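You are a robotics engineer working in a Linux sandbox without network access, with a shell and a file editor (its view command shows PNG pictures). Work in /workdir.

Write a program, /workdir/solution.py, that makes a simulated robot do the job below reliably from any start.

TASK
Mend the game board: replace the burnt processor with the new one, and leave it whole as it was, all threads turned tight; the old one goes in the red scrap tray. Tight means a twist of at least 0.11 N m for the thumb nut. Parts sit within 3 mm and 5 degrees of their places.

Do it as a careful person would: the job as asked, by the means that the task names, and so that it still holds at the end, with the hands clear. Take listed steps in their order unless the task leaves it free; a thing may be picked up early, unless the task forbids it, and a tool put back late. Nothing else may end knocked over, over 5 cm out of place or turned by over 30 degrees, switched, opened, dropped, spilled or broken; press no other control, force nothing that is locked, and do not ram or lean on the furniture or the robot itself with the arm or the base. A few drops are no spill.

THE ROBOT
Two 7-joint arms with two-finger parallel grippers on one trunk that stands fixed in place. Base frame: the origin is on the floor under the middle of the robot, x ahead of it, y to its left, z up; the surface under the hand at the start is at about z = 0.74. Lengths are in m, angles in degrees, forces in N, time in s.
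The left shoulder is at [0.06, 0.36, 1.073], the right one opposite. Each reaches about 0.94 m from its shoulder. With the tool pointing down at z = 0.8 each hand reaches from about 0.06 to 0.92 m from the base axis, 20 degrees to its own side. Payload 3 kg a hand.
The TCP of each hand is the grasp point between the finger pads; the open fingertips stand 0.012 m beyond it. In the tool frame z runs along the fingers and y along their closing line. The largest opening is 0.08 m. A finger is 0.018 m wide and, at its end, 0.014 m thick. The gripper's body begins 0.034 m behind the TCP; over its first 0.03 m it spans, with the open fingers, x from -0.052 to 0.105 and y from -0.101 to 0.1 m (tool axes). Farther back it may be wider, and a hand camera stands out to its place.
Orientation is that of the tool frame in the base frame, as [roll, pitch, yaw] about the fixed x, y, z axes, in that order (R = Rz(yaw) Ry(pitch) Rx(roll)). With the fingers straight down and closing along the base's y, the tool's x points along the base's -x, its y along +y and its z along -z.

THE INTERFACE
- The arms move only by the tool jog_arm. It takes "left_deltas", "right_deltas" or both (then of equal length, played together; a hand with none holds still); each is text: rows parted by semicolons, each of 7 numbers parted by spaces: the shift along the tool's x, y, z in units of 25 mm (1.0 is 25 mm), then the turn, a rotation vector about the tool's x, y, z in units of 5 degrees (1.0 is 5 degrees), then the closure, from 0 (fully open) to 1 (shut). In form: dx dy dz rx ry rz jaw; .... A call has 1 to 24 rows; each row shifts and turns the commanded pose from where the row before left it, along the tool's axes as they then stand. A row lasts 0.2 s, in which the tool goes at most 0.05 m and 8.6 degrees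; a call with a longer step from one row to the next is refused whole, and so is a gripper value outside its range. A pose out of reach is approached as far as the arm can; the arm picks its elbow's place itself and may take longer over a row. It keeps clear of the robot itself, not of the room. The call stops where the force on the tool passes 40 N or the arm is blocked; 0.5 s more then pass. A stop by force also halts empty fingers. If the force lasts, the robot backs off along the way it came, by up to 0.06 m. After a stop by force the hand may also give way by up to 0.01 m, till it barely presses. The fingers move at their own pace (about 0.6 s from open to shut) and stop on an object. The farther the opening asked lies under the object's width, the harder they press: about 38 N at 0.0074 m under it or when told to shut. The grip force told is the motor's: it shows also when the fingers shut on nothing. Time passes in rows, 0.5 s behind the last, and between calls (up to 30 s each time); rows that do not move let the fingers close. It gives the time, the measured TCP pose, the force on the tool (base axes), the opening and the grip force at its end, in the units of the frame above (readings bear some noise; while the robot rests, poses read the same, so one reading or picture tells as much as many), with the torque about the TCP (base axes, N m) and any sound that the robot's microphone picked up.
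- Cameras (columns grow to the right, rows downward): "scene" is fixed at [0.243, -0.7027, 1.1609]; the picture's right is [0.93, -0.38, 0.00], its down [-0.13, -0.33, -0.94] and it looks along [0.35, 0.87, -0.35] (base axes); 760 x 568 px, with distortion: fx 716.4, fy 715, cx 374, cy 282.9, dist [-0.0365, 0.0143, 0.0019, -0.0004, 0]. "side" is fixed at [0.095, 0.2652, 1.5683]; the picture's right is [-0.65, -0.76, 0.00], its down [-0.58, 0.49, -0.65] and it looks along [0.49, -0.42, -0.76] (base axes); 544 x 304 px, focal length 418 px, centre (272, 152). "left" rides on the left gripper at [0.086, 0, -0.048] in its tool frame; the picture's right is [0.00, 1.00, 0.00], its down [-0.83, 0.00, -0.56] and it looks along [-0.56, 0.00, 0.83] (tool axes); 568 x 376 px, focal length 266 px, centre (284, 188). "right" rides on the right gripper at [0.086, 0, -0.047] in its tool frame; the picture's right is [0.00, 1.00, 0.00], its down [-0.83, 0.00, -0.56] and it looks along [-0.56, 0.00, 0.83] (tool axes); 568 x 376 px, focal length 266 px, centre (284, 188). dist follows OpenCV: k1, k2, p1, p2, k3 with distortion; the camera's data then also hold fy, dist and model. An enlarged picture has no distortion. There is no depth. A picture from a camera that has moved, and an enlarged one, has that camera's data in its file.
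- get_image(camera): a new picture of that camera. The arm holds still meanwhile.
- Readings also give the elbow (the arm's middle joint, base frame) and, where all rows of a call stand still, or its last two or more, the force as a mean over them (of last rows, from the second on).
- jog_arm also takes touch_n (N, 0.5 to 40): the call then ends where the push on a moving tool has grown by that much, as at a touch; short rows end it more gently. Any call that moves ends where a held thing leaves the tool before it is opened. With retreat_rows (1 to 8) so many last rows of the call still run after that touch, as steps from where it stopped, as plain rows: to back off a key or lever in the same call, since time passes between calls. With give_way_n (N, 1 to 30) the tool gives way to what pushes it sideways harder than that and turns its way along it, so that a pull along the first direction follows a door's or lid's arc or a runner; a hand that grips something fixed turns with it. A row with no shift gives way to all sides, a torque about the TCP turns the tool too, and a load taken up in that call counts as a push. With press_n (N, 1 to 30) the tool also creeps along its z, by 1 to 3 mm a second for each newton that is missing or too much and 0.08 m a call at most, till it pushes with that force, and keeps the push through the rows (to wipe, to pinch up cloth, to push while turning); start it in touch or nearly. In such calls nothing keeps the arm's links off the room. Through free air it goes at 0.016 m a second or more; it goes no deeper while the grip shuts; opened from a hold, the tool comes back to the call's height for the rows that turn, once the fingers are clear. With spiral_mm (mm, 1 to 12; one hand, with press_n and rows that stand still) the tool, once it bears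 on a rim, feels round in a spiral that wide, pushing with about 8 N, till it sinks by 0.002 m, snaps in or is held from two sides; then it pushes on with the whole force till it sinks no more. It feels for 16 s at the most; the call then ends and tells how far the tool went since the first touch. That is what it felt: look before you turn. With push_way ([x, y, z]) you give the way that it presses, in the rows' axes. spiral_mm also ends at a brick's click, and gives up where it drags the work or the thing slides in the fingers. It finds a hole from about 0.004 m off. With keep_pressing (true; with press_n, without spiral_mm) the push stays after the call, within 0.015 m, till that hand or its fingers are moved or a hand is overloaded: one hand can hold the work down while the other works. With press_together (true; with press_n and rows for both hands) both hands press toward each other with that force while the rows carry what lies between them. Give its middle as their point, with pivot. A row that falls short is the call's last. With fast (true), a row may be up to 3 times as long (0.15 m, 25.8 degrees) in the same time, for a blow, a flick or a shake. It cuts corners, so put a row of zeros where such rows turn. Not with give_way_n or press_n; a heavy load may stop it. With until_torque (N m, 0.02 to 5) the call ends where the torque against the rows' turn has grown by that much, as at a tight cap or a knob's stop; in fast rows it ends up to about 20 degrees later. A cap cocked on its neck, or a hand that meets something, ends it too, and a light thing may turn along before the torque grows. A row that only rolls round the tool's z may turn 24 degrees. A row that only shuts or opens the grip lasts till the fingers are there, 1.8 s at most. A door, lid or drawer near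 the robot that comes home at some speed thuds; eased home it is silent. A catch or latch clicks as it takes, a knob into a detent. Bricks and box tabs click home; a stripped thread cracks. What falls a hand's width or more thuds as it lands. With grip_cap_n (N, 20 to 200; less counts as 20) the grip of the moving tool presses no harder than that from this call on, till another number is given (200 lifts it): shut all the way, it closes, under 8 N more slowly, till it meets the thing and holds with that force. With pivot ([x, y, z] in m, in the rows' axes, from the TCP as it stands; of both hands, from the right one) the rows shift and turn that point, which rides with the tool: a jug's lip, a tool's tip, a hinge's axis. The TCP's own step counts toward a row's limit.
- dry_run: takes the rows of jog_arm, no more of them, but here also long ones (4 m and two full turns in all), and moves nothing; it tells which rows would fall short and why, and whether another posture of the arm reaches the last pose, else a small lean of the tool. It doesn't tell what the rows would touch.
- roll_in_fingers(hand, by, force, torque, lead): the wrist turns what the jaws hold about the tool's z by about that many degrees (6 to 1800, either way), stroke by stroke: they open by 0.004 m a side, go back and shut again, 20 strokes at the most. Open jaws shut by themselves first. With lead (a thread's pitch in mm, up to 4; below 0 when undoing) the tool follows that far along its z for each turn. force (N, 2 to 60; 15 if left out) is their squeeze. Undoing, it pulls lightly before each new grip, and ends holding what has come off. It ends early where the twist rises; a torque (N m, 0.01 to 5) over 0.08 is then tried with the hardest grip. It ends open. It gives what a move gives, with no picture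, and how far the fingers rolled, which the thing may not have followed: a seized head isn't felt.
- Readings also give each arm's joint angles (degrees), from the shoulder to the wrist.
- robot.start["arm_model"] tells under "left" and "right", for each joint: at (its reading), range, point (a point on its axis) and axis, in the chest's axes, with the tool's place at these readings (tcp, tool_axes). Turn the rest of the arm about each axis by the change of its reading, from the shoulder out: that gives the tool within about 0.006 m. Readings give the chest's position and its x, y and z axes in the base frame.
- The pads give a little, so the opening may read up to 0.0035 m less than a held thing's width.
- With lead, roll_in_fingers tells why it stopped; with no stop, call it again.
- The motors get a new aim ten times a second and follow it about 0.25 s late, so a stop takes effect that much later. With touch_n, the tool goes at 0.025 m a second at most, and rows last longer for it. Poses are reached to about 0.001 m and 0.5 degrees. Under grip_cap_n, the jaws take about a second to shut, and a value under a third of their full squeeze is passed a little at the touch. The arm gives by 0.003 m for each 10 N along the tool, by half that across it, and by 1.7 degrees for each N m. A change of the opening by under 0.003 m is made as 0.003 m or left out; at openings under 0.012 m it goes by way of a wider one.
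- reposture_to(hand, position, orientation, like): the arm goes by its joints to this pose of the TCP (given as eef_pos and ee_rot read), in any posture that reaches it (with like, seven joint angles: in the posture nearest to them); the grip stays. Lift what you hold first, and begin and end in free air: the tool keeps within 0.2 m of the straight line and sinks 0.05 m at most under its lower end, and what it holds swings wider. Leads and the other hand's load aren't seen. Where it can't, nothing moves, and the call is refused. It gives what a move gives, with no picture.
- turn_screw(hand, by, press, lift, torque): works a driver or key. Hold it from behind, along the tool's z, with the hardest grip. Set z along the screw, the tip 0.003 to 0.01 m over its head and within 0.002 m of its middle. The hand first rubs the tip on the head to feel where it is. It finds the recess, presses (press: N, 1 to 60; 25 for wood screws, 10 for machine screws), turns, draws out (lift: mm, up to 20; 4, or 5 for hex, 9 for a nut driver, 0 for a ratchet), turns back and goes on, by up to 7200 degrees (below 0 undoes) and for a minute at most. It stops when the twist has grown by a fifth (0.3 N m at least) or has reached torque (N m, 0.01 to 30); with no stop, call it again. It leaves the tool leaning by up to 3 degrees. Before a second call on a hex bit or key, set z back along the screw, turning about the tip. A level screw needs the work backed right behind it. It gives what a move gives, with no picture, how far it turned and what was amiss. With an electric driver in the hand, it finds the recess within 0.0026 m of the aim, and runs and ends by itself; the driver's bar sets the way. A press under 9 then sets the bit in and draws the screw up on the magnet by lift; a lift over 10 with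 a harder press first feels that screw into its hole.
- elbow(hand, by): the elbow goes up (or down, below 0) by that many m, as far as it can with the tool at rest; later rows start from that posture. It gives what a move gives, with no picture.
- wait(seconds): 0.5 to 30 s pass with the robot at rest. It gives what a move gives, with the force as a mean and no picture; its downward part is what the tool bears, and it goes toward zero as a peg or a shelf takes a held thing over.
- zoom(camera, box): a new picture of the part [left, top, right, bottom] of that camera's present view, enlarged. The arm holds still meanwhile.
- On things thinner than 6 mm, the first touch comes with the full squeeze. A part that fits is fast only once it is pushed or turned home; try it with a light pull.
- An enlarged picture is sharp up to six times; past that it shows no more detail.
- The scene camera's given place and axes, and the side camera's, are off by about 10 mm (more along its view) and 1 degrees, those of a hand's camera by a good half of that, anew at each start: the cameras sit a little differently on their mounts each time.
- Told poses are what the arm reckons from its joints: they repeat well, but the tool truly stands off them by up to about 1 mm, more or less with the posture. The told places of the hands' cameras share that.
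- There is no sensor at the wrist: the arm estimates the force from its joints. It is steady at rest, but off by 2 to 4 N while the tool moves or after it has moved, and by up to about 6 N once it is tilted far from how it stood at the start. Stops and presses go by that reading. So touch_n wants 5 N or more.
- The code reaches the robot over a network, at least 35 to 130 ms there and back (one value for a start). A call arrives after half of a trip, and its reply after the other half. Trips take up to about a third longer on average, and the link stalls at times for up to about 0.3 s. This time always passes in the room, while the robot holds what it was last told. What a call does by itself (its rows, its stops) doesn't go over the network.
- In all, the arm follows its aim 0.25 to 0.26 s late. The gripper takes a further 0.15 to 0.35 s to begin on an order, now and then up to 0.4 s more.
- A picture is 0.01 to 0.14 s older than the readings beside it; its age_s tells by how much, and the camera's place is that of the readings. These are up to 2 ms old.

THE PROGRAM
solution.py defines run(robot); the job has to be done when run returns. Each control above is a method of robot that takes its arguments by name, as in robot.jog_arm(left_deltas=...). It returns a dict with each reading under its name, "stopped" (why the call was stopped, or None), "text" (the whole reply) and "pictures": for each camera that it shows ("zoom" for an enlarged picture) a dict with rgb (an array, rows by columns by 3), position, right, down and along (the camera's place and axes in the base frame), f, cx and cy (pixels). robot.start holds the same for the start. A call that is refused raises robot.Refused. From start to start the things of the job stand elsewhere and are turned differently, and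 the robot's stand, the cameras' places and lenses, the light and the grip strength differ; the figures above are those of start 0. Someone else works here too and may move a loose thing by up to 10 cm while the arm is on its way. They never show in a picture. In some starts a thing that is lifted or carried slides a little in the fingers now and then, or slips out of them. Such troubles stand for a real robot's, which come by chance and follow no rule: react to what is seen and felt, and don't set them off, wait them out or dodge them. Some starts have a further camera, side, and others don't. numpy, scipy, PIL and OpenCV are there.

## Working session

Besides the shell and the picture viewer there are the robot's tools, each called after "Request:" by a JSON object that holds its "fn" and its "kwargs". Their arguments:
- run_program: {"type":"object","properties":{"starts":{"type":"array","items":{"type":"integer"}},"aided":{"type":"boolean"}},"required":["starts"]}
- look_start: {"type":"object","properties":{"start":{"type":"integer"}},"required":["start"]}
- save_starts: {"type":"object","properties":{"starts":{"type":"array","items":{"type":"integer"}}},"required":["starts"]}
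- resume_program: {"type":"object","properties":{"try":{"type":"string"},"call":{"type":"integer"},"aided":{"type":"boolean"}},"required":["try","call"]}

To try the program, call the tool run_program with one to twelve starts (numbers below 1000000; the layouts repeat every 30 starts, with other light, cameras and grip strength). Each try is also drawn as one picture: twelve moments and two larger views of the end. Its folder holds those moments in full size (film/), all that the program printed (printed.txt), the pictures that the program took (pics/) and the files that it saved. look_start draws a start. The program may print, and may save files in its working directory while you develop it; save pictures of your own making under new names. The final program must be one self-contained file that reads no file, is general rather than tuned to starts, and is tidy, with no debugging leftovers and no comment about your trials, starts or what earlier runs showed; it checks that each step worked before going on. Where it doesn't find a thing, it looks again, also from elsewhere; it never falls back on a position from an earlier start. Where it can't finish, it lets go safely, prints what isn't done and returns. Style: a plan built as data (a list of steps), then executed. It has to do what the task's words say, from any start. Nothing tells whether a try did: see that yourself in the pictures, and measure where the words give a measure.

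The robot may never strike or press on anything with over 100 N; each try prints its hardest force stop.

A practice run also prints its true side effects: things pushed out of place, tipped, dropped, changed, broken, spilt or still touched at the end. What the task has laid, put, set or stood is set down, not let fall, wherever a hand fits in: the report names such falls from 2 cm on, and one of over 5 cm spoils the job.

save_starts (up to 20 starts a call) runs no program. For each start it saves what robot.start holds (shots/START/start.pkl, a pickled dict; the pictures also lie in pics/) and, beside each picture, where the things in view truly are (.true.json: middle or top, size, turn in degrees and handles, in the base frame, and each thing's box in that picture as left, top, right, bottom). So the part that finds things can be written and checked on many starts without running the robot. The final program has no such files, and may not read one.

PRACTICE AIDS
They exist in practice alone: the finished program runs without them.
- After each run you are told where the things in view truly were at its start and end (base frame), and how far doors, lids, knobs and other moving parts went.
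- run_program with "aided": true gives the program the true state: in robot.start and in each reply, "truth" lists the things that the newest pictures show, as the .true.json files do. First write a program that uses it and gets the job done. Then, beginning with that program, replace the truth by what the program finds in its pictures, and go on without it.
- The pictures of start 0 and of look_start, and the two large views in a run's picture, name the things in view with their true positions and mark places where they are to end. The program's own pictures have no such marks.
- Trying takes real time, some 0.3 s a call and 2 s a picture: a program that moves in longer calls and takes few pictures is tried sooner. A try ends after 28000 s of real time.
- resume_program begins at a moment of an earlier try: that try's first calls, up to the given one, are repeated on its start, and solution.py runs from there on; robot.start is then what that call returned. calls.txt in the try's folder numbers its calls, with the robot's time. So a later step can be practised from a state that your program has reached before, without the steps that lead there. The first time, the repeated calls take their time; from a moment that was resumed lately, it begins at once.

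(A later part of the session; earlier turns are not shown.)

Request:
{"fn": "run_program", "kwargs": {"starts": [105,110,112,113,114,115,116,117,118,119,120,121], "aided": true}}

```text
start 105: the program ran to its end; ended at 864 s after 574 calls; force stops 0; side effects: none; picture: runs/023_start105/film.png
truly, at the start (base frame, m): game board middle [0.729, 0.084, 0.776], turned -79.0 degrees; heat sink middle [0.726, 0.104, 0.775], turned -79.0 degrees; cooling fan middle [0.725, 0.104, 0.792], turned -79.0 degrees; fan guard middle [0.725, 0.104, 0.803], turned -79.0 degrees; new processor middle [0.707, -0.226, 0.756], turned -62.0 degrees; thumb nut middle [0.702, 0.12, 0.811], turned -79.0 degrees; thumb nut middle [0.749, 0.088, 0.811], turned -79.0 degrees; burnt processor middle [0.726, 0.104, 0.761], turned -79.0 degrees; game scrap top [0.722, 0.294, 0.744], turned -62.0 degrees; pink spares tray middle [0.707, -0.226, 0.755], turned -62.0 degrees; red scrap tray middle [0.722, 0.294, 0.755], turned -62.0 degrees; game board leaflet middle [0.952, -0.078, 0.873], turned -86.0 degrees; orange t-shirt middle [0.749, -0.48, 0.77], its own corners (two of the hem, then the upper outer ends) [[0.671, -0.459, 0.742], [0.738, -0.509, 0.745], [0.736, -0.565, 0.741], [0.693, -0.391, 0.741]], the middle of its top edge [0.846, -0.505, 0.749], 18% lying open; yellow cloth middle [0.739, 0.537, 0.756], its own corners [[0.715, 0.605, 0.741], [0.664, 0.522, 0.741], [0.794, 0.417, 0.741], [0.834, 0.595, 0.741]], 34% lying open
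truly, at the end (base frame, m): game board middle [0.728, 0.085, 0.776], turned -78.0 degrees; heat sink middle [0.724, 0.105, 0.775], turned -78.0 degrees; cooling fan middle [0.724, 0.104, 0.792], turned -78.0 degrees; fan guard middle [0.724, 0.104, 0.803], turned -78.0 degrees; new processor middle [0.723, 0.104, 0.761], turned -78.0 degrees; thumb nut middle [0.7, 0.12, 0.811], turned -36.0 degrees; thumb nut middle [0.747, 0.089, 0.811], turned -99.0 degrees; burnt processor middle [0.723, 0.294, 0.748], turned -65.0 degrees; game scrap top [0.722, 0.294, 0.744], turned -62.0 degrees; orange t-shirt middle [0.749, -0.48, 0.77], its own corners (two of the hem, then the upper outer ends) [[0.671, -0.459, 0.742], [0.738, -0.509, 0.745], [0.736, -0.565, 0.741], [0.693, -0.391, 0.741]], the middle of its top edge [0.846, -0.505, 0.749], 18% lying open; yellow cloth middle [0.739, 0.537, 0.756], its own corners [[0.715, 0.605, 0.741], [0.664, 0.522, 0.741], [0.794, 0.417, 0.741], [0.834, 0.595, 0.741]], 34% lying open; teal handheld middle [0.67, 0.71, 0.749], turned 0.0 degrees; brown mailer right inner wall middle [0.526, 0.77, 0.741], turned to 0.0 degrees (shut 90.0, open 0.0); red scrap tray middle [0.722, 0.294, 0.755], turned -62.0 degrees; brown mailer right outer wall middle [0.526, 0.835, 0.741], turned to -0.0 degrees (shut 90.0, open 0.0); pink spares tray middle [0.707, -0.226, 0.755], turned -62.0 degrees
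truly, parts that move: brown mailer right inner wall turns from 90 (shut) to 0 (open) degrees: 0 at the start, 0 to 0 on the way, 0 at the end; brown mailer right outer wall turns from 90 (shut) to 0 (open) degrees: -0 at the start, -0 to -0 on the way, -0 at the end; brown mailer right back ear turns from 90 (shut) to 0 (open) degrees: 0 at the start, 0 to 0 on the way, 0 at the end; brown mailer right front ear turns from 90 (shut) to 0 (open) degrees: -0 at the start, -0 to -0 on the way, -0 at the end
  trouble: the first nut has shifted in the fingers
The board is mended.
sim time 864, calls 574

start 110: the program ran to its end; ended at 925 s after 560 calls; force stops 0; side effects: none; picture: runs/023_start110/film.png
truly, at the start (base frame, m): game board middle [0.685, -0.094, 0.776], turned -132.0 degrees; heat sink middle [0.698, -0.079, 0.775], turned -132.0 degrees; cooling fan middle [0.698, -0.079, 0.792], turned -132.0 degrees; fan guard middle [0.699, -0.078, 0.803], turned -132.0 degrees; new processor middle [0.696, -0.378, 0.756], turned -105.0 degrees; thumb nut middle [0.697, -0.051, 0.811], turned -132.0 degrees; thumb nut middle [0.7, -0.107, 0.811], turned -132.0 degrees; game scrap top [0.688, 0.163, 0.744], turned -75.0 degrees; red scrap tray middle [0.688, 0.163, 0.755], turned -75.0 degrees; pink spares tray middle [0.696, -0.378, 0.755], turned -105.0 degrees
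truly, at the end (base frame, m): game board middle [0.684, -0.094, 0.776], turned -132.0 degrees; heat sink middle [0.698, -0.078, 0.775], turned -132.0 degrees; cooling fan middle [0.698, -0.079, 0.792], turned -132.0 degrees; fan guard middle [0.697, -0.079, 0.802], turned -133.0 degrees; new processor middle [0.698, -0.078, 0.761], turned -132.0 degrees; thumb nut middle [0.696, -0.05, 0.811], turned -89.0 degrees; thumb nut middle [0.699, -0.107, 0.811], turned 23.0 degrees; burnt processor middle [0.691, 0.161, 0.748], turned -71.0 degrees; game scrap top [0.688, 0.163, 0.744], turned -75.0 degrees; teal handheld middle [0.67, 0.61, 0.749], turned 0.0 degrees; orange t-shirt middle [0.749, -0.58, 0.77], its own corners (two of the hem, then the upper outer ends) [[0.671, -0.559, 0.742], [0.738, -0.609, 0.745], [0.736, -0.665, 0.741], [0.693, -0.491, 0.741]], the middle of its top edge [0.846, -0.605, 0.749], 18% lying open; yellow cloth middle [0.739, 0.437, 0.756], its own corners [[0.715, 0.505, 0.741], [0.664, 0.422, 0.741], [0.794, 0.317, 0.741], [0.834, 0.495, 0.741]], 34% lying open; pink spares tray middle [0.696, -0.378, 0.755], turned -105.0 degrees; brown mailer right lid wing middle [0.697, 0.754, 0.741], turned to 0.0 degrees (shut 90.0, open 0.0); brown mailer lid middle [0.696, 0.86, 0.741], turned to -0.0 degrees (shut 90.0, open 0.0)
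truly, parts that move: brown mailer right lid wing turns from 90 (shut) to 0 (open) degrees: 0 at the start, 0 to 0 on the way, 0 at the end; brown mailer lid turns from 90 (shut) to 0 (open) degrees: -0 at the start, -0 to -0 on the way, -0 at the end
The board is mended.
sim time 924, calls 560

start 112: the program ran to its end; ended at 864 s after 550 calls; force stops 0; side effects: none; picture: runs/023_start112/film.png
truly, at the start (base frame, m): game board middle [0.588, -0.091, 0.776], turned -101.0 degrees; heat sink middle [0.592, -0.071, 0.775], turned -101.0 degrees; cooling fan middle [0.592, -0.071, 0.792], turned -101.0 degrees; fan guard middle [0.592, -0.071, 0.803], turned -101.0 degrees; new processor middle [0.604, -0.29, 0.756], turned -87.0 degrees; thumb nut middle [0.577, -0.048, 0.811], turned -101.0 degrees; thumb nut middle [0.608, -0.095, 0.811], turned -101.0 degrees; burnt processor middle [0.592, -0.071, 0.761], turned -101.0 degrees; game scrap top [0.594, 0.192, 0.744], turned -74.0 degrees; pink spares tray middle [0.604, -0.29, 0.755], turned -87.0 degrees; red scrap tray middle [0.594, 0.192, 0.755], turned -74.0 degrees; orange t-shirt middle [0.649, -0.58, 0.77], its own corners (two of the hem, then the upper outer ends) [[0.571, -0.559, 0.742], [0.638, -0.609, 0.745], [0.636, -0.665, 0.741], [0.593, -0.491, 0.741]], the middle of its top edge [0.746, -0.605, 0.749], 18% lying open; large orange button middle [0.898, -0.35, 1.309], turned -90.0 degrees; large green button middle [0.898, -0.294, 1.309], turned -90.0 degrees; yellow cloth middle [0.639, 0.437, 0.756], its own corners [[0.615, 0.505, 0.741], [0.564, 0.422, 0.741], [0.694, 0.317, 0.741], [0.734, 0.495, 0.741]], 34% lying open; game board leaflet middle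 [0.868, -0.164, 0.873], turned -82.0 degrees
truly, at the end (base frame, m): game board middle [0.587, -0.092, 0.776], turned -101.0 degrees; heat sink middle [0.591, -0.072, 0.775], turned -102.0 degrees; cooling fan middle [0.591, -0.073, 0.792], turned -102.0 degrees; fan guard middle [0.591, -0.072, 0.802], turned -102.0 degrees; new processor middle [0.591, -0.072, 0.761], turned -102.0 degrees; thumb nut middle [0.576, -0.049, 0.811], turned -88.0 degrees; thumb nut middle [0.607, -0.096, 0.811], turned -12.0 degrees; burnt processor middle [0.595, 0.193, 0.748], turned -78.0 degrees; game scrap top [0.594, 0.192, 0.744], turned -74.0 degrees; orange t-shirt middle [0.649, -0.58, 0.77], its own corners (two of the hem, then the upper outer ends) [[0.571, -0.559, 0.742], [0.638, -0.609, 0.745], [0.636, -0.665, 0.741], [0.593, -0.491, 0.741]], the middle of its top edge [0.746, -0.605, 0.749], 18% lying open; yellow cloth middle [0.639, 0.437, 0.756], its own corners [[0.615, 0.505, 0.741], [0.564, 0.422, 0.741], [0.694, 0.317, 0.741], [0.734, 0.495, 0.741]], 34% lying open; teal handheld middle [0.57, 0.61, 0.749], turned 0.0 degrees; brown mailer right inner wall middle [0.426, 0.67, 0.741], turned to 0.0 degrees (shut 90.0, open 0.0); pink spares tray middle [0.604, -0.29, 0.755], turned -87.0 degrees; brown mailer right back ear middle [0.51, 0.743, 0.741], turned to 0.0 degrees (shut 90.0, open 0.0); brown mailer right lid wing middle [0.597, 0.754, 0.741], turned to 0.0 degrees (shut 90.0, open 0.0)
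truly, parts that move: brown mailer right inner wall turns from 90 (shut) to 0 (open) degrees: 0 at the start, 0 to 0 on the way, 0 at the end; brown mailer right back ear turns from 90 (shut) to 0 (open) degrees: 0 at the start, 0 to 0 on the way, 0 at the end; brown mailer right lid wing turns from 90 (shut) to 0 (open) degrees: 0 at the start, 0 to 0 on the way, 0 at the end; brown mailer right wall top turns from 90 (shut) to 0 (open) degrees: 0 at the start, 0 to 0 on the way, 0 at the end; brown mailer right outer wall turns from 90 (shut) to 0 (open) degrees: -0 at the start, -0 to -0 on the way, -0 at the end
  trouble: the second nut has shifted in the fingers
The board is mended.
sim time 864, calls 550

start 113: the program ran to its end; ended at 882 s after 566 calls; force stops 0; side effects: none; picture: runs/023_start113/film.png
truly, at the start (base frame, m): game board middle [0.662, 0.104, 0.776], turned -93.0 degrees; heat sink middle [0.663, 0.124, 0.775], turned -93.0 degrees; cooling fan middle [0.663, 0.124, 0.792], turned -93.0 degrees; fan guard middle [0.663, 0.124, 0.803], turned -93.0 degrees; new processor middle [0.614, -0.184, 0.756], turned -68.0 degrees; thumb nut middle [0.644, 0.145, 0.811], turned -93.0 degrees; thumb nut middle [0.682, 0.103, 0.811], turned -93.0 degrees; burnt processor middle [0.663, 0.124, 0.761], turned -93.0 degrees; game scrap top [0.593, 0.312, 0.744], turned -104.0 degrees; pink spares tray middle [0.614, -0.184, 0.755], turned -68.0 degrees; red scrap tray middle [0.593, 0.312, 0.755], turned -104.0 degrees; orange t-shirt middle [0.649, -0.43, 0.77], its own corners (two of the hem, then the upper outer ends) [[0.571, -0.409, 0.742], [0.638, -0.459, 0.745], [0.636, -0.515, 0.741], [0.593, -0.341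, 0.741]], the middle of its top edge [0.746, -0.455, 0.749], 18% lying open
truly, at the end (base frame, m): game board middle [0.659, 0.104, 0.776], turned -92.0 degrees; heat sink middle [0.66, 0.123, 0.774], turned -93.0 degrees; cooling fan middle [0.66, 0.123, 0.792], turned -92.0 degrees; fan guard middle [0.66, 0.124, 0.802], turned -92.0 degrees; new processor middle [0.66, 0.124, 0.761], turned -92.0 degrees; thumb nut middle [0.641, 0.145, 0.811], turned 174.0 degrees; thumb nut middle [0.679, 0.103, 0.811], turned 36.0 degrees; burnt processor middle [0.593, 0.311, 0.748], turned -102.0 degrees; game scrap top [0.593, 0.312, 0.744], turned -104.0 degrees; orange t-shirt middle [0.649, -0.43, 0.77], its own corners (two of the hem, then the upper outer ends) [[0.571, -0.409, 0.742], [0.638, -0.459, 0.745], [0.636, -0.515, 0.741], [0.593, -0.341, 0.741]], the middle of its top edge [0.746, -0.455, 0.749], 18% lying open; yellow cloth middle [0.639, 0.587, 0.756], its own corners [[0.615, 0.655, 0.741], [0.564, 0.572, 0.741], [0.694, 0.467, 0.741], [0.734, 0.645, 0.741]], 34% lying open; red scrap tray middle [0.593, 0.312, 0.755], turned -104.0 degrees; pink spares tray middle [0.614, -0.184, 0.755], turned -68.0 degrees
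truly, parts that move: brown mailer right inner wall turns from 90 (shut) to 0 (open) degrees: 0 at the start, 0 to 0 on the way, 0 at the end
The board is mended.
sim time 882, calls 566

start 114: the program ran to its end; ended at 927 s after 582 calls; force stops 0; side effects: none; picture: runs/023_start114/film.png
truly, at the start (base frame, m): game board middle [0.653, -0.108, 0.776], turned -109.0 degrees; heat sink middle [0.66, -0.089, 0.775], turned -109.0 degrees; cooling fan middle [0.659, -0.089, 0.792], turned -109.0 degrees; fan guard middle [0.66, -0.089, 0.803], turned -109.0 degrees; new processor middle [0.709, -0.344, 0.756], turned -108.0 degrees; thumb nut middle [0.647, -0.064, 0.811], turned -109.0 degrees; thumb nut middle [0.672, -0.115, 0.811], turned -109.0 degrees; game scrap top [0.699, 0.171, 0.744], turned -87.0 degrees; red scrap tray middle [0.699, 0.171, 0.755], turned -87.0 degrees; pink spares tray middle [0.709, -0.344, 0.755], turned -108.0 degrees; yellow cloth middle [0.739, 0.387, 0.756], its own corners [[0.715, 0.455, 0.741], [0.664, 0.372, 0.741], [0.794, 0.267, 0.741], [0.834, 0.445, 0.741]], 34% lying open
truly, at the end (base frame, m): game board middle [0.652, -0.108, 0.776], turned -109.0 degrees; heat sink middle [0.658, -0.089, 0.774], turned -110.0 degrees; cooling fan middle [0.659, -0.089, 0.792], turned -109.0 degrees; fan guard middle [0.659, -0.089, 0.802], turned -109.0 degrees; new processor middle [0.659, -0.088, 0.761], turned -109.0 degrees; thumb nut middle [0.646, -0.063, 0.811], turned -70.0 degrees; thumb nut middle [0.671, -0.114, 0.811], turned 171.0 degrees; burnt processor middle [0.7, 0.171, 0.748], turned -90.0 degrees; game scrap top [0.699, 0.171, 0.744], turned -87.0 degrees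; teal handheld middle [0.67, 0.56, 0.749], turned 0.0 degrees; brown mailer right inner wall middle [0.526, 0.62, 0.741], turned to 0.0 degrees (shut 90.0, open 0.0); brown mailer right wall top middle [0.526, 0.652, 0.741], turned to 0.0 degrees (shut 90.0, open 0.0); orange t-shirt middle [0.749, -0.63, 0.77], its own corners (two of the hem, then the upper outer ends) [[0.671, -0.609, 0.742], [0.738, -0.659, 0.745], [0.736, -0.715, 0.741], [0.693, -0.541, 0.741]], the middle of its top edge [0.846, -0.655, 0.749], 18% lying open; brown mailer right outer wall middle [0.526, 0.685, 0.741], turned to -0.0 degrees (shut 90.0, open 0.0); brown mailer right back ear middle [0.61, 0.693, 0.741], turned to 0.0 degrees (shut 90.0, open 0.0); yellow cloth middle [0.739, 0.387, 0.756], its own corners [[0.715, 0.455, 0.741], [0.664, 0.372, 0.741], [0.794, 0.267, 0.741], [0.834, 0.445, 0.741]], 34% lying open
truly, parts that move: brown mailer right inner wall turns from 90 (shut) to 0 (open) degrees: 0 at the start, 0 to 0 on the way, 0 at the end; brown mailer right wall top turns from 90 (shut) to 0 (open) degrees: 0 at the start, 0 to 0 on the way, 0 at the end; brown mailer right outer wall turns from 90 (shut) to 0 (open) degrees: -0 at the start, -0 to -0 on the way, -0 at the end; brown mailer right back ear turns from 90 (shut) to 0 (open) degrees: 0 at the start, 0 to 0 on the way, 0 at the end; brown mailer right lid wing turns from 90 (shut) to 0 (open) degrees: 0 at the start, 0 to 0 on the way, 0 at the end; brown mailer back wall turns from 90 (shut) to 0 (open) degrees: -0 at the start, -0 to -0 on the way, -0 at the end
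  trouble: the fan guard slipped out of the hand
  trouble: the grip missed the heat sink
The board is mended.
sim time 927, calls 582

start 115: the program ran to its end; ended at 897 s after 556 calls; force stops 0; side effects: none; picture: runs/023_start115/film.png
truly, at the start (base frame, m): game board middle [0.488, -0.122, 0.776], turned -32.0 degrees; heat sink middle [0.471, -0.112, 0.775], turned -32.0 degrees; cooling fan middle [0.471, -0.112, 0.792], turned -32.0 degrees; fan guard middle [0.471, -0.112, 0.803], turned -32.0 degrees; new processor middle [0.605, -0.356, 0.756], turned -85.0 degrees; thumb nut middle [0.443, -0.118, 0.811], turned -32.0 degrees; thumb nut middle [0.499, -0.106, 0.811], turned -32.0 degrees; game scrap top [0.601, 0.23, 0.744], turned -94.0 degrees; red scrap tray middle [0.601, 0.23, 0.755], turned -94.0 degrees; pink spares tray middle [0.605, -0.356, 0.755], turned -85.0 degrees; game board leaflet middle [0.857, -0.098, 0.873], turned -79.0 degrees; orange t-shirt middle [0.649, -0.58, 0.77], its own corners (two of the hem, then the upper outer ends) [[0.571, -0.559, 0.742], [0.638, -0.609, 0.745], [0.636, -0.665, 0.741], [0.593, -0.491, 0.741]], the middle of its top edge [0.746, -0.605, 0.749], 18% lying open; yellow cloth middle [0.639, 0.437, 0.756], its own corners [[0.615, 0.505, 0.741], [0.564, 0.422, 0.741], [0.694, 0.317, 0.741], [0.734, 0.495, 0.741]], 34% lying open
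truly, at the end (base frame, m): game board middle [0.486, -0.123, 0.776], turned -31.0 degrees; heat sink middle [0.469, -0.114, 0.775], turned -31.0 degrees; cooling fan middle [0.468, -0.113, 0.792], turned -32.0 degrees; fan guard middle [0.468, -0.113, 0.802], turned -31.0 degrees; new processor middle [0.469, -0.113, 0.761], turned -32.0 degrees; thumb nut middle [0.441, -0.12, 0.811], turned 151.0 degrees; thumb nut middle [0.496, -0.106, 0.811], turned -165.0 degrees; burnt processor middle [0.603, 0.231, 0.748], turned -66.0 degrees; game scrap top [0.601, 0.23, 0.744], turned -94.0 degrees; orange t-shirt middle [0.649, -0.58, 0.77], its own corners (two of the hem, then the upper outer ends) [[0.571, -0.559, 0.742], [0.638, -0.609, 0.745], [0.636, -0.665, 0.741], [0.593, -0.491, 0.741]], the middle of its top edge [0.746, -0.605, 0.749], 18% lying open; yellow cloth middle [0.639, 0.437, 0.756], its own corners [[0.615, 0.505, 0.741], [0.564, 0.422, 0.741], [0.694, 0.317, 0.741], [0.734, 0.495, 0.741]], 34% lying open; teal handheld middle [0.57, 0.61, 0.749], turned 0.0 degrees; pink spares tray middle [0.605, -0.356, 0.755], turned -85.0 degrees; brown mailer right inner wall middle [0.426, 0.67, 0.741], turned to 0.0 degrees (shut 90.0, open 0.0); brown mailer right back ear middle [0.51, 0.743, 0.741], turned to 0.0 degrees (shut 90.0, open 0.0); brown mailer right lid wing middle [0.597, 0.754, 0.741], turned to 0.0 degrees (shut 90.0, open 0.0)
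truly, parts that move: brown mailer right inner wall turns from 90 (shut) to 0 (open) degrees: 0 at the start, 0 to 0 on the way, 0 at the end; brown mailer right back ear turns from 90 (shut) to 0 (open) degrees: 0 at the start, 0 to 0 on the way, 0 at the end; brown mailer right lid wing turns from 90 (shut) to 0 (open) degrees: 0 at the start, 0 to 0 on the way, 0 at the end; brown mailer right wall top turns from 90 (shut) to 0 (open) degrees: 0 at the start, 0 to 0 on the way, 0 at the end; brown mailer right outer wall turns from 90 (shut) to 0 (open) degrees: -0 at the start, -0 to -0 on the way, -0 at the end
The board is mended.
sim time 896, calls 556

start 116: the program ran to its end; ended at 906 s after 544 calls; force stops 0; side effects: none; picture: runs/023_start116/film.png
truly, at the start (base frame, m): game board middle [0.609, 0.082, 0.776], turned -90.0 degrees; heat sink middle [0.609, 0.102, 0.775], turned -90.0 degrees; cooling fan middle [0.609, 0.102, 0.792], turned -90.0 degrees; fan guard middle [0.609, 0.103, 0.803], turned -90.0 degrees; new processor middle [0.608, -0.307, 0.756], turned -84.0 degrees; thumb nut middle [0.589, 0.122, 0.811], turned -90.0 degrees; thumb nut middle [0.629, 0.082, 0.811], turned -90.0 degrees; burnt processor middle [0.609, 0.102, 0.761], turned -90.0 degrees; game scrap top [0.584, 0.294, 0.744], turned -118.0 degrees; red scrap tray middle [0.584, 0.294, 0.755], turned -118.0 degrees; yellow cloth middle [0.639, 0.487, 0.756], its own corners [[0.615, 0.555, 0.741], [0.564, 0.472, 0.741], [0.694, 0.367, 0.741], [0.734, 0.545, 0.741]], 34% lying open; game board leaflet middle [0.837, -0.134, 0.873], turned -95.0 degrees; pink spares tray middle [0.608, -0.307, 0.755], turned -84.0 degrees;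 orange t-shirt middle [0.649, -0.53, 0.77], its own corners (two of the hem, then the upper outer ends) [[0.571, -0.509, 0.742], [0.638, -0.559, 0.745], [0.636, -0.615, 0.741], [0.593, -0.441, 0.741]], the middle of its top edge [0.746, -0.555, 0.749], 18% lying open; teal handheld middle [0.57, 0.66, 0.749], turned 0.0 degrees
truly, at the end (base frame, m): game board middle [0.607, 0.083, 0.776], turned -89.0 degrees; heat sink middle [0.606, 0.103, 0.775], turned -90.0 degrees; cooling fan middle [0.606, 0.103, 0.792], turned -90.0 degrees; fan guard middle [0.606, 0.103, 0.802], turned -90.0 degrees; new processor middle [0.606, 0.103, 0.761], turned -90.0 degrees; thumb nut middle [0.586, 0.123, 0.811], turned 127.0 degrees; thumb nut middle [0.627, 0.083, 0.811], turned -155.0 degrees; burnt processor middle [0.584, 0.293, 0.748], turned -115.0 degrees; game scrap top [0.584, 0.294, 0.744], turned -118.0 degrees; orange t-shirt middle [0.649, -0.53, 0.77], its own corners (two of the hem, then the upper outer ends) [[0.571, -0.509, 0.742], [0.638, -0.559, 0.745], [0.636, -0.615, 0.741], [0.593, -0.441, 0.741]], the middle of its top edge [0.746, -0.555, 0.749], 18% lying open; yellow cloth middle [0.639, 0.487, 0.756], its own corners [[0.615, 0.555, 0.741], [0.564, 0.472, 0.741], [0.694, 0.367, 0.741], [0.734, 0.545, 0.741]], 34% lying open; teal handheld middle [0.57, 0.66, 0.749], turned 0.0 degrees; pink spares tray middle [0.608, -0.307, 0.755], turned -84.0 degrees; red scrap tray middle [0.584, 0.294, 0.755], turned -118.0 degrees; brown mailer right inner wall middle [0.426, 0.72, 0.741], turned to 0.0 degrees (shut 90.0, open 0.0); brown mailer right back ear middle [0.51, 0.793, 0.741], turned to 0.0 degrees (shut 90.0, open 0.0)
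truly, parts that move: brown mailer right inner wall turns from 90 (shut) to 0 (open) degrees: 0 at the start, 0 to 0 on the way, 0 at the end; brown mailer right back ear turns from 90 (shut) to 0 (open) degrees: 0 at the start, 0 to 0 on the way, 0 at the end; brown mailer right lid wing turns from 90 (shut) to 0 (open) degrees: 0 at the start, 0 to 0 on the way, 0 at the end; brown mailer right outer wall turns from 90 (shut) to 0 (open) degrees: -0 at the start, -0 to -0 on the way, -0 at the end; brown mailer right wall top turns from 90 (shut) to 0 (open) degrees: 0 at the start, 0 to 0 on the way, 0 at the end
The board is mended.
sim time 906, calls 544

start 117: the program ran to its end; ended at 952 s after 589 calls; force stops 0; side effects: none; picture: runs/023_start117/film.png
truly, at the start (base frame, m): game board middle [0.659, 0.109, 0.776], turned -42.0 degrees; heat sink middle [0.645, 0.122, 0.775], turned -42.0 degrees; cooling fan middle [0.644, 0.122, 0.792], turned -41.0 degrees; fan guard middle [0.644, 0.122, 0.803], turned -41.0 degrees; new processor middle [0.661, -0.209, 0.756], turned -100.0 degrees; thumb nut middle [0.616, 0.121, 0.811], turned -42.0 degrees; thumb nut middle [0.673, 0.124, 0.811], turned -42.0 degrees; burnt processor middle [0.645, 0.122, 0.761], turned -42.0 degrees; game scrap top [0.637, 0.355, 0.744], turned -83.0 degrees; red scrap tray middle [0.637, 0.355, 0.755], turned -83.0 degrees; pink spares tray middle [0.661, -0.209, 0.755], turned -100.0 degrees; yellow cloth middle [0.69, 0.536, 0.756], its own corners [[0.665, 0.605, 0.741], [0.614, 0.522, 0.741], [0.744, 0.417, 0.741], [0.784, 0.595, 0.741]], 34% lying open; teal handheld middle [0.62, 0.71, 0.749], turned 0.0 degrees
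truly, at the end (base frame, m): game board middle [0.656, 0.11, 0.776], turned -42.0 degrees; heat sink middle [0.642, 0.123, 0.775], turned -42.0 degrees; cooling fan middle [0.641, 0.124, 0.792], turned -42.0 degrees; fan guard middle [0.641, 0.124, 0.802], turned -42.0 degrees; new processor middle [0.641, 0.123, 0.761], turned -42.0 degrees; thumb nut middle [0.613, 0.122, 0.811], turned -83.0 degrees; thumb nut middle [0.669, 0.125, 0.811], turned 69.0 degrees; burnt processor middle [0.639, 0.358, 0.748], turned -83.0 degrees; game scrap top [0.637, 0.355, 0.744], turned -83.0 degrees; orange t-shirt middle [0.698, -0.48, 0.77], its own corners (two of the hem, then the upper outer ends) [[0.621, -0.46, 0.742], [0.688, -0.509, 0.745], [0.686, -0.566, 0.741], [0.643, -0.391, 0.741]], the middle of its top edge [0.796, -0.505, 0.749], 18% lying open; yellow cloth middle [0.69, 0.536, 0.756], its own corners [[0.665, 0.605, 0.741], [0.614, 0.522, 0.741], [0.744, 0.417, 0.741], [0.784, 0.595, 0.741]], 34% lying open; red scrap tray middle [0.637, 0.355, 0.755], turned -83.0 degrees; teal handheld middle [0.62, 0.71, 0.749], turned 0.0 degrees; brown mailer right inner wall middle [0.476, 0.769, 0.741], turned to 0.0 degrees (shut 90.0, open 0.0); brown mailer right wall top middle [0.476, 0.802, 0.741], turned to 0.0 degrees (shut 90.0, open 0.0); pink spares tray middle [0.661, -0.209, 0.755], turned -100.0 degrees
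truly, parts that move: brown mailer right inner wall turns from 90 (shut) to 0 (open) degrees: 0 at the start, 0 to 0 on the way, 0 at the end; brown mailer right wall top turns from 90 (shut) to 0 (open) degrees: 0 at the start, 0 to 0 on the way, 0 at the end; brown mailer right back ear turns from 90 (shut) to 0 (open) degrees: 0 at the start, 0 to 0 on the way, 0 at the end
  trouble: the new processor slipped out of the hand
  trouble: the grip missed the fan guard
The board is mended.
sim time 952, calls 589

start 118: the program ran to its end; ended at 898 s after 584 calls; force stops 0; side effects: none; picture: runs/023_start118/film.png
truly, at the start (base frame, m): game board middle [0.618, 0.107, 0.776], turned -73.0 degrees; heat sink middle [0.612, 0.126, 0.775], turned -73.0 degrees; cooling fan middle [0.612, 0.126, 0.792], turned -73.0 degrees; fan guard middle [0.612, 0.127, 0.803], turned -73.0 degrees; new processor middle [0.606, -0.267, 0.756], turned -114.0 degrees; thumb nut middle [0.587, 0.14, 0.811], turned -73.0 degrees; thumb nut middle [0.637, 0.113, 0.811], turned -73.0 degrees; burnt processor middle [0.612, 0.126, 0.761], turned -73.0 degrees; game scrap top [0.591, 0.356, 0.744], turned -85.0 degrees; red scrap tray middle [0.591, 0.356, 0.755], turned -85.0 degrees; pink spares tray middle [0.606, -0.267, 0.755], turned -114.0 degrees; yellow cloth middle [0.639, 0.537, 0.756], its own corners [[0.615, 0.605, 0.741], [0.564, 0.522, 0.741], [0.694, 0.417, 0.741], [0.734, 0.595, 0.741]], 34% lying open; game board leaflet middle [0.89, -0.077, 0.873], turned -104.0 degrees; orange t-shirt middle [0.649, -0.48, 0.77], its own corners (two of the hem, then the upper outer ends) [[0.571, -0.459, 0.742], [0.638, -0.509, 0.745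], [0.636, -0.565, 0.741], [0.593, -0.391, 0.741]], the middle of its top edge [0.746, -0.505, 0.749], 18% lying open
truly, at the end (base frame, m): game board middle [0.614, 0.109, 0.776], turned -72.0 degrees; heat sink middle [0.608, 0.128, 0.775], turned -73.0 degrees; cooling fan middle [0.609, 0.128, 0.792], turned -72.0 degrees; fan guard middle [0.608, 0.127, 0.802], turned -73.0 degrees; new processor middle [0.608, 0.128, 0.761], turned -73.0 degrees; thumb nut middle [0.583, 0.141, 0.811], turned -156.0 degrees; thumb nut middle [0.633, 0.115, 0.811], turned -118.0 degrees; burnt processor middle [0.592, 0.356, 0.748], turned -84.0 degrees; game scrap top [0.591, 0.356, 0.744], turned -85.0 degrees; orange t-shirt middle [0.649, -0.48, 0.77], its own corners (two of the hem, then the upper outer ends) [[0.571, -0.459, 0.742], [0.638, -0.509, 0.745], [0.636, -0.565, 0.741], [0.593, -0.391, 0.741]], the middle of its top edge [0.746, -0.505, 0.749], 18% lying open; yellow cloth middle [0.639, 0.537, 0.756], its own corners [[0.615, 0.605, 0.741], [0.564, 0.522, 0.741], [0.694, 0.417, 0.741], [0.734, 0.595, 0.741]], 34% lying open; red scrap tray middle [0.591, 0.356, 0.755], turned -85.0 degrees; pink spares tray middle [0.606, -0.267, 0.755], turned -114.0 degrees
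truly, parts that move: brown mailer right inner wall turns from 90 (shut) to 0 (open) degrees: 0 at the start, 0 to 0 on the way, 0 at the end; brown mailer right wall top turns from 90 (shut) to 0 (open) degrees: 0 at the start, 0 to 0 on the way, 0 at the end; brown mailer right outer wall turns from 90 (shut) to 0 (open) degrees: -0 at the start, -0 to -0 on the way, -0 at the end
The board is mended.
sim time 898, calls 584

start 119: the program ran to its end; ended at 875 s after 542 calls; force stops 0; side effects: none; picture: runs/023_start119/film.png
truly, at the start (base frame, m): game board middle [0.564, -0.008, 0.776], turned -75.0 degrees; heat sink middle [0.559, 0.011, 0.775], turned -75.0 degrees; cooling fan middle [0.559, 0.011, 0.792], turned -74.0 degrees; fan guard middle [0.559, 0.011, 0.803], turned -74.0 degrees; new processor middle [0.606, -0.311, 0.756], turned -79.0 degrees; thumb nut middle [0.534, 0.025, 0.811], turned -75.0 degrees; thumb nut middle [0.584, -0.003, 0.811], turned -75.0 degrees; game scrap top [0.584, 0.191, 0.744], turned -87.0 degrees; red scrap tray middle [0.584, 0.191, 0.755], turned -87.0 degrees; pink spares tray middle [0.606, -0.311, 0.755], turned -79.0 degrees; game board leaflet middle [0.859, 0.02, 0.873], turned -81.0 degrees; yellow cloth middle [0.64, 0.436, 0.756], its own corners [[0.615, 0.505, 0.741], [0.564, 0.422, 0.741], [0.694, 0.317, 0.741], [0.734, 0.495, 0.741]], 34% lying open; orange t-shirt middle [0.648, -0.58, 0.77], its own corners (two of the hem, then the upper outer ends) [[0.571, -0.56, 0.742], [0.638, -0.609, 0.745], [0.636, -0.666, 0.741], [0.593, -0.491, 0.741]], the middle of its top edge [0.746, -0.605, 0.749], 18% lying open
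truly, at the end (base frame, m): game board middle [0.563, -0.009, 0.776], turned -74.0 degrees; heat sink middle [0.557, 0.011, 0.775], turned -75.0 degrees; cooling fan middle [0.556, 0.011, 0.792], turned -74.0 degrees; fan guard middle [0.557, 0.011, 0.802], turned -75.0 degrees; new processor middle [0.557, 0.01, 0.761], turned -75.0 degrees; thumb nut middle [0.532, 0.025, 0.811], turned -166.0 degrees; thumb nut middle [0.582, -0.003, 0.811], turned -155.0 degrees; burnt processor middle [0.586, 0.193, 0.748], turned -90.0 degrees; game scrap top [0.584, 0.191, 0.744], turned -87.0 degrees; orange t-shirt middle [0.648, -0.58, 0.77], its own corners (two of the hem, then the upper outer ends) [[0.571, -0.56, 0.742], [0.638, -0.609, 0.745], [0.636, -0.666, 0.741], [0.593, -0.491, 0.741]], the middle of its top edge [0.746, -0.605, 0.749], 18% lying open; yellow cloth middle [0.64, 0.436, 0.756], its own corners [[0.615, 0.505, 0.741], [0.564, 0.422, 0.741], [0.694, 0.317, 0.741], [0.734, 0.495, 0.741]], 34% lying open; teal handheld middle [0.57, 0.61, 0.749], turned 0.0 degrees; pink spares tray middle [0.606, -0.311, 0.755], turned -79.0 degrees; brown mailer right inner wall middle [0.426, 0.669, 0.741], turned to 0.0 degrees (shut 90.0, open 0.0); brown mailer right back ear middle [0.511, 0.743, 0.741], turned to 0.0 degrees (shut 90.0, open 0.0); brown mailer right lid wing middle [0.597, 0.754, 0.741], turned to 0.0 degrees (shut 90.0, open 0.0)
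truly, parts that move: brown mailer right inner wall turns from 90 (shut) to 0 (open) degrees: 0 at the start, 0 to 0 on the way, 0 at the end; brown mailer right back ear turns from 90 (shut) to 0 (open) degrees: 0 at the start, 0 to 0 on the way, 0 at the end; brown mailer right lid wing turns from 90 (shut) to 0 (open) degrees: 0 at the start, 0 to 0 on the way, 0 at the end; brown mailer right outer wall turns from 90 (shut) to 0 (open) degrees: -0 at the start, -0 to -0 on the way, -0 at the end
The board is mended.
sim time 875, calls 542

start 120: the program ran to its end; ended at 847 s after 539 calls; force stops 0; side effects: none; picture: runs/023_start120/film.png
truly, at the start (base frame, m): game board middle [0.487, -0.018, 0.776], turned -90.0 degrees; heat sink middle [0.487, 0.002, 0.775], turned -90.0 degrees; cooling fan middle [0.486, 0.002, 0.792], turned -90.0 degrees; fan guard middle [0.486, 0.003, 0.803], turned -90.0 degrees; new processor middle [0.6, -0.255, 0.756], turned -66.0 degrees; thumb nut middle [0.467, 0.022, 0.811], turned -90.0 degrees; thumb nut middle [0.507, -0.018, 0.811], turned -90.0 degrees; burnt processor middle [0.487, 0.002, 0.761], turned -90.0 degrees; game scrap top [0.587, 0.248, 0.744], turned -109.0 degrees; pink spares tray middle [0.6, -0.255, 0.755], turned -66.0 degrees; red scrap tray middle [0.587, 0.248, 0.755], turned -109.0 degrees; orange t-shirt middle [0.648, -0.53, 0.77], its own corners (two of the hem, then the upper outer ends) [[0.571, -0.51, 0.742], [0.638, -0.559, 0.745], [0.636, -0.616, 0.741], [0.593, -0.441, 0.741]], the middle of its top edge [0.746, -0.555, 0.749], 18% lying open; yellow cloth middle [0.64, 0.486, 0.756], its own corners [[0.615, 0.555, 0.741], [0.564, 0.472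, 0.741], [0.694, 0.367, 0.741], [0.734, 0.545, 0.741]], 34% lying open; game board leaflet middle [0.824, -0.03, 0.873], turned -78.0 degrees
truly, at the end (base frame, m): game board middle [0.484, -0.016, 0.776], turned -89.0 degrees; heat sink middle [0.484, 0.003, 0.775], turned -90.0 degrees; cooling fan middle [0.483, 0.004, 0.792], turned -90.0 degrees; fan guard middle [0.483, 0.003, 0.802], turned -89.0 degrees; new processor middle [0.483, 0.004, 0.761], turned -90.0 degrees; thumb nut middle [0.463, 0.023, 0.811], turned 13.0 degrees; thumb nut middle [0.504, -0.016, 0.811], turned -2.0 degrees; burnt processor middle [0.589, 0.248, 0.748], turned -109.0 degrees; game scrap top [0.587, 0.248, 0.744], turned -109.0 degrees; orange t-shirt middle [0.648, -0.53, 0.77], its own corners (two of the hem, then the upper outer ends) [[0.571, -0.51, 0.742], [0.638, -0.559, 0.745], [0.636, -0.616, 0.741], [0.593, -0.441, 0.741]], the middle of its top edge [0.746, -0.555, 0.749], 18% lying open; yellow cloth middle [0.64, 0.486, 0.756], its own corners [[0.615, 0.555, 0.741], [0.564, 0.472, 0.741], [0.694, 0.367, 0.741], [0.734, 0.545, 0.741]], 34% lying open; teal handheld middle [0.57, 0.66, 0.749], turned 0.0 degrees; brown mailer right inner wall middle [0.426, 0.719, 0.741], turned to 0.0 degrees (shut 90.0, open 0.0); pink spares tray middle [0.6, -0.255, 0.755], turned -66.0 degrees; red scrap tray middle [0.587, 0.248, 0.755], turned -109.0 degrees; brown mailer right wall top middle [0.426, 0.752, 0.741], turned to 0.0 degrees (shut 90.0, open 0.0)
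truly, parts that move: brown mailer right inner wall turns from 90 (shut) to 0 (open) degrees: 0 at the start, 0 to 0 on the way, 0 at the end; brown mailer right wall top turns from 90 (shut) to 0 (open) degrees: 0 at the start, 0 to 0 on the way, 0 at the end; brown mailer right back ear turns from 90 (shut) to 0 (open) degrees: 0 at the start, 0 to 0 on the way, 0 at the end; brown mailer right lid wing turns from 90 (shut) to 0 (open) degrees: 0 at the start, 0 to 0 on the way, 0 at the end
The board is mended.
sim time 847, calls 539

start 121: the program ran to its end; ended at 839 s after 541 calls; force stops 0; side effects: none; picture: runs/023_start121/film.png
truly, at the start (base frame, m): game board middle [0.496, -0.066, 0.776], turned -122.0 degrees; heat sink middle [0.507, -0.049, 0.775], turned -122.0 degrees; cooling fan middle [0.506, -0.048, 0.792], turned -122.0 degrees; fan guard middle [0.507, -0.048, 0.803], turned -122.0 degrees; new processor middle [0.604, -0.427, 0.756], turned -85.0 degrees; thumb nut middle [0.5, -0.021, 0.811], turned -122.0 degrees; thumb nut middle [0.513, -0.076, 0.811], turned -122.0 degrees; game scrap top [0.608, 0.19, 0.744], turned -86.0 degrees; red scrap tray middle [0.608, 0.19, 0.755], turned -86.0 degrees; yellow cloth middle [0.64, 0.386, 0.756], its own corners [[0.615, 0.455, 0.741], [0.564, 0.372, 0.741], [0.694, 0.267, 0.741], [0.734, 0.445, 0.741]], 34% lying open; pink spares tray middle [0.604, -0.427, 0.755], turned -85.0 degrees; game board leaflet middle [0.846, -0.208, 0.873], turned -90.0 degrees; orange t-shirt middle [0.648, -0.63, 0.77], its own corners (two of the hem, then the upper outer ends) [[0.571, -0.61, 0.742], [0.638, -0.659, 0.745], [0.636, -0.716, 0.741], [0.593, -0.541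, 0.741]], the middle of its top edge [0.746, -0.655, 0.749], 18% lying open
truly, at the end (base frame, m): game board middle [0.495, -0.066, 0.776], turned -121.0 degrees; heat sink middle [0.505, -0.049, 0.774], turned -121.0 degrees; cooling fan middle [0.504, -0.049, 0.792], turned -121.0 degrees; fan guard middle [0.505, -0.049, 0.802], turned -121.0 degrees; new processor middle [0.505, -0.048, 0.761], turned -121.0 degrees; thumb nut middle [0.498, -0.021, 0.811], turned 157.0 degrees; thumb nut middle [0.512, -0.076, 0.811], turned -39.0 degrees; burnt processor middle [0.609, 0.189, 0.748], turned -84.0 degrees; game scrap top [0.608, 0.19, 0.744], turned -86.0 degrees; teal handheld middle [0.57, 0.56, 0.749], turned 0.0 degrees; orange t-shirt middle [0.648, -0.63, 0.77], its own corners (two of the hem, then the upper outer ends) [[0.571, -0.61, 0.742], [0.638, -0.659, 0.745], [0.636, -0.716, 0.741], [0.593, -0.541, 0.741]], the middle of its top edge [0.746, -0.655, 0.749], 18% lying open; pink spares tray middle [0.604, -0.427, 0.755], turned -85.0 degrees; yellow cloth middle [0.64, 0.386, 0.756], its own corners [[0.615, 0.455, 0.741], [0.564, 0.372, 0.741], [0.694, 0.267, 0.741], [0.734, 0.445, 0.741]], 34% lying open; brown mailer right inner wall middle [0.426, 0.619, 0.741], turned to 0.0 degrees (shut 90.0, open 0.0); brown mailer right lid wing middle [0.597, 0.704, 0.741], turned to 0.0 degrees (shut 90.0, open 0.0); brown mailer right back ear middle [0.511, 0.693, 0.741], turned to 0.0 degrees (shut 90.0, open 0.0)
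truly, parts that move: brown mailer right inner wall turns from 90 (shut) to 0 (open) degrees: 0 at the start, 0 to 0 on the way, 0 at the end; brown mailer right lid wing turns from 90 (shut) to 0 (open) degrees: 0 at the start, 0 to 0 on the way, 0 at the end; brown mailer right back ear turns from 90 (shut) to 0 (open) degrees: 0 at the start, 0 to 0 on the way, 0 at the end; brown mailer right wall top turns from 90 (shut) to 0 (open) degrees: 0 at the start, 0 to 0 on the way, 0 at the end; brown mailer right outer wall turns from 90 (shut) to 0 (open) degrees: -0 at the start, -0 to -0 on the way, -0 at the end; brown mailer lid turns from 90 (shut) to 0 (open) degrees: -0 at the start, -0 to -0 on the way, -0 at the end
The board is mended.
sim time 839, calls 541
```

```bash
cd /workdir; cat dev/lg.sh; for s in 105 112; do echo == $s; grep -n -B32 "shifted in the fingers" runs/023_start$s/log.txt | head -45 | cut -c1-190; done
```

```text
#!/bin/sh
# lg.sh run from_time to_time [width] : compact log
awk -v a=$2 -v b=$3 '$1+0>=a && $1+0<=b' /workdir/runs/$1/log.txt | grep -v "TRUTH \(game\|yellow\|orange\|pink\|red\|teal\|brown\|large\|button\)\|fit BOARD\|track_board\|find BOARD\|see_board\| feel \| settle \|rise_of\|   text: " | sed 's/   */  /g; s/the commanded pose.*//; s/{.touch_n.: /{t/; s/{.grip_cap_n.: 28}/cap/; s/jog_ //; s/\[0\.0.*\]$//; s/ M-*0\.[0-9]*//' | cut -c1-${4:-150}
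== 105
1177- 575.6  390           . jog_ l n1  -> [565.3, 113.2, 754.2] w27.9 g0 F[-0.7, 0.3, 0.2] M-0.02 j7 30 
1178- 576.4  391           . jog_ l n1  -> [566.3, 113.7, 754.4] w27.9 g0 F[-0.1, -0.2, -0.5] M-0.01 j7 30 
1179- 577.1  392           . jog_ l n1  -> [566.2, 113.7, 754.4] w27.9 g0 F[-0.1, -0.2, -0.4] M-0.02 j7 30 
1180- 577.9  393           . jog_ l n1  -> [565.5, 113.1, 754.7] w27.9 g0 F[-1.5, 0.4, 0.4] M-0.01 j7 30 
1181- 577.9  393       settled [-0.2  -0.42  0.6 ] yaw -0.30 tilt 0.30
1182- 579.2  394         . jog_ l n1 {'grip_cap_n': 28} -> [565.5, 113.1, 754.7] w15.3 g28 F[-1.5, 0.4, 0.4] M-0.01 j7 30 
1183- 579.2  394       lift left <first nut mat> (0.2 0.0 -14.6 y15.0 t0.0)
1184- 581.0  395           . jog_ l n6  -> [565.6, 114.7, 841.3] w15.3 g28 F[-0.1, 0.7, 0.7] M0.01 j7 27 
1185- 581.0  395     hold (0.2 0.0 -14.6 y15.0 t0.0)
1186- 581.0  395     mount left <first nut hand>
1187- 581.0  395       insert left <first nut hand> 0.0070 0.0040
1188- 581.0  395         line_up left <first nut hand>
1189- 583.4  396             . jog_ l n9  -> [702.0, 119.9, 840.6] w15.3 g29 F[-0.9, 0.2, 0.5] M0.01 j7 34 
1190- 584.1  397             . jog_ l n1  -> [702.0, 120.1, 832.3] w15.2 g28 F[-0.2, 0.5, 0.8] M0.14 j7 34 
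1191- 584.9  398             . jog_ l n1  -> [701.9, 120.0, 832.2] w15.2 g29 F[-0.1, 0.5, 0.8] M0.13 j7 34 
1192- 584.9  399                 TRUTH thumb nut1 [703, 120, 824] yaw 210 tilt 2
1193- 584.9  399           track_board view399 [0.726 0.104] 0.1300
1194- 584.9  399             spot_board view399 [0.726 0.104] 0.1300
1195- 584.9  399               find BOARD view399 [0.726 0.104] 0.1300 0.7400 [0.02  0.02  0.001 0.003 0.003 0.349] => [[(724.8 103.7 740.3 y10.7 t0.1) 0.6562]] cpu0.3
1196- 584.9  399               fit BOARD [view399] (724.8 103.7 740.3 y10.7 t0.1) => (724.9 103.7 740.4 y10.7 t0.1) 0.66
1197- 584.9  399             spot_board => (724.9 103.7 740.4 y10.7 t0.1)
1198- 584.9  399           track_board => True
1199- 584.9  399           board (724.9 103.7 740.4 y10.7 t0.0)
1200- 584.9  399           check_hold left view399 <first nut hand>
1201- 584.9  400             fit NUT [view400] (702.1 120.0 817.6 y24.4 t0.2) => (702.2 120.4 817.6 y24.4 t0.2) 0.20
1202- 584.9  400             fit NUT [view400] (702.1 120.0 817.6 y24.4 t0.2) => (704.1 120.1 817.9 y24.4 t1.8) 0.79
1203- 584.9  400             fit NUT [view400] (699.2 119.5 817.6 y24.4 t0.2) => (698.5 117.4 817.1 y24.4 t2.2) 0.22
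1204- 584.9  400             fit NUT [view400] (705.1 120.5 817.6 y24.4 t0.2) => (704.4 120.2 817.7 y24.4 t2.0) 0.82
1205- 584.9  400             fit NUT [view400] (702.1 120.0 814.6 y24.4 t0.2) => (702.9 119.2 812.1 y24.4 t4.8) 0.28
1206- 584.9  400             fit NUT [view400] (699.2 119.5 814.6 y24.4 t0.2) => (701.9 119.9 812.1 y24.4 t7.3) 0.29
1207- 584.9  400             fit NUT [view400] (705.1 120.5 814.6 y24.4 t0.2) => (704.7 120.2 817.5 y24.4 t2.2) 0.82
1208- 584.9  400             fit NUT [view400] (702.1 120.0 811.6 y24.4 t0.2) => (703.0 120.2 811.3 y24.4 t6.5) 0.30
1209: 584.9  400           !! check_hold Trouble the first nut has shifted in the fingers
1210: 584.9  400         !! line_up Trouble the first nut has shifted in the fingers
1211: 584.9  400       !! insert Trouble the first nut has shifted in the fingers
1212: 584.9  400     !! mount Trouble the first nut has shifted in the fingers
1213: 584.9  400   !! bring Trouble the first nut has shifted in the fingers
1214: 584.9  400 !! screw_on Trouble the first nut has shifted in the fingers
== 112
1333- 689.7  444       feel => False
1334- 689.7  444       settle (453.2 28.2 756.1 y18.6 t0.0)
1335- 690.5  445           . jog_ r n1  -> [453.2, 28.2, 756.1] w28.2 g0 F[1.0, 0.3, 1.9] M0.17 j7 32 
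1336- 690.5  445       settled [0.02 0.05 0.01] yaw 0.10 tilt 0.32
1337- 691.8  446         . jog_ r n1 {'grip_cap_n': 28} -> [453.2, 28.2, 756.2] w16.1 g23 F[1.1, 0.3, 2.0] M0.16 j7 32 
1338- 691.8  446       lift right <second nut mat> (-0.0 0.0 -16.1 y-30.0 t0.0)
1339- 693.6  447           . jog_ r n6  -> [452.8, 28.0, 843.6] w16.1 g23 F[1.3, 0.5, 2.4] M-0.13 j7 30 
1340- 693.6  447     hold (-0.0 0.0 -16.1 y-30.0 t0.0)
1341- 693.6  447     mount right <second nut hand>
1342- 693.6  447       insert right <second nut hand> 0.0070 0.0040
1343- 693.6  447         line_up right <second nut hand>
1344- 696.8  448             . jog_ r n13  -> [606.2, -96.2, 843.1] w16.1 g23 F[-0.5, 0.2, 4.5] M0.08 j7 30 
1345- 697.5  449             . jog_ r n1  -> [606.5, -95.5, 834.5] w16.1 g23 F[0.1, 0.1, 1.9] M0.18 j7 30 
1346- 698.3  450             . jog_ r n1  -> [606.4, -95.6, 834.5] w16.1 g23 F[0.1, 0.2, 1.7] M0.17 j7 30 
1347- 698.3  451                 TRUTH thumb nut2 [605, -96, 824] yaw 77 tilt 0
1348- 698.3  451           track_board view451 [ 0.591 -0.072] 0.1300
1349- 698.3  451             spot_board view451 [ 0.591 -0.072] 0.1300
1350- 698.3  451               find BOARD view451 [ 0.591 -0.072] 0.1300 0.7400 [0.02  0.02  0.001 0.003 0.003 0.349] => [[(591.6 -71.9 740.7 y-11.5 t0.1) 0.5891]] cpu0.3
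1351- 698.3  451               fit BOARD [view451] (591.6 -71.9 740.7 y-11.5 t0.1) => (591.5 -71.9 740.8 y-11.5 t0.2) 0.60
1352- 698.3  451             spot_board => (591.5 -71.9 740.8 y-11.5 t0.2)
1353- 698.3  451           track_board => True
1354- 698.3  451           board (591.5 -71.9 740.8 y-11.5 t0.0)
1355- 698.3  451           check_hold right view451 <second nut hand>
1356- 698.3  452                   TRUTH thumb nut2 [605, -96, 823] yaw 77 tilt 0
1357- 698.3  452             fit NUT [view452] (606.3 -95.6 818.4 y-34.3 t0.1) => (606.8 -95.9 818.6 y-34.3 t0.2) 0.83
1358- 698.3  452             fit NUT [view452] (606.3 -95.6 818.4 y-34.3 t0.1) => (608.7 -96.0 817.3 y-34.3 t0.8) 0.98
1359- 698.3  452             fit NUT [view452] (603.3 -95.4 818.4 y-34.3 t0.1) => (608.4 -96.0 817.5 y-34.3 t0.6) 0.98
1360- 698.3  452             fit NUT [view452] (609.3 -95.8 818.4 y-34.3 t0.1) => (609.0 -96.0 817.1 y-34.3 t1.0) 0.98
1361- 698.3  452             fit NUT [view452] (606.3 -95.6 815.4 y-34.3 t0.1) => (606.7 -95.9 812.7 y-34.3 t0.4) 0.26
1362- 698.3  452             fit NUT [view452] (603.3 -95.4 815.4 y-34.3 t0.1) => (605.6 -95.9 813.5 y-34.3 t0.8) 0.30
1363- 698.3  452             fit NUT [view452] (609.3 -95.9 815.4 y-34.3 t0.1) => (609.2 -96.0 817.0 y-34.3 t1.2) 0.99
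1364- 698.3  452             fit NUT [view452] (606.3 -95.6 812.4 y-34.3 t0.1) => (608.6 -95.6 811.3 y-34.3 t1.7) 0.29
1365: 698.3  452           !! check_hold Trouble the second nut has shifted in the fingers
1366: 698.3  452         !! line_up Trouble the second nut has shifted in the fingers
1367: 698.3  452       !! insert Trouble the second nut has shifted in the fingers
1368: 698.3  452     !! mount Trouble the second nut has shifted in the fingers
1369: 698.3  452   !! bring Trouble the second nut has shifted in the fingers
1370: 698.3  452 !! screw_on Trouble the second nut has shifted in the fingers
```

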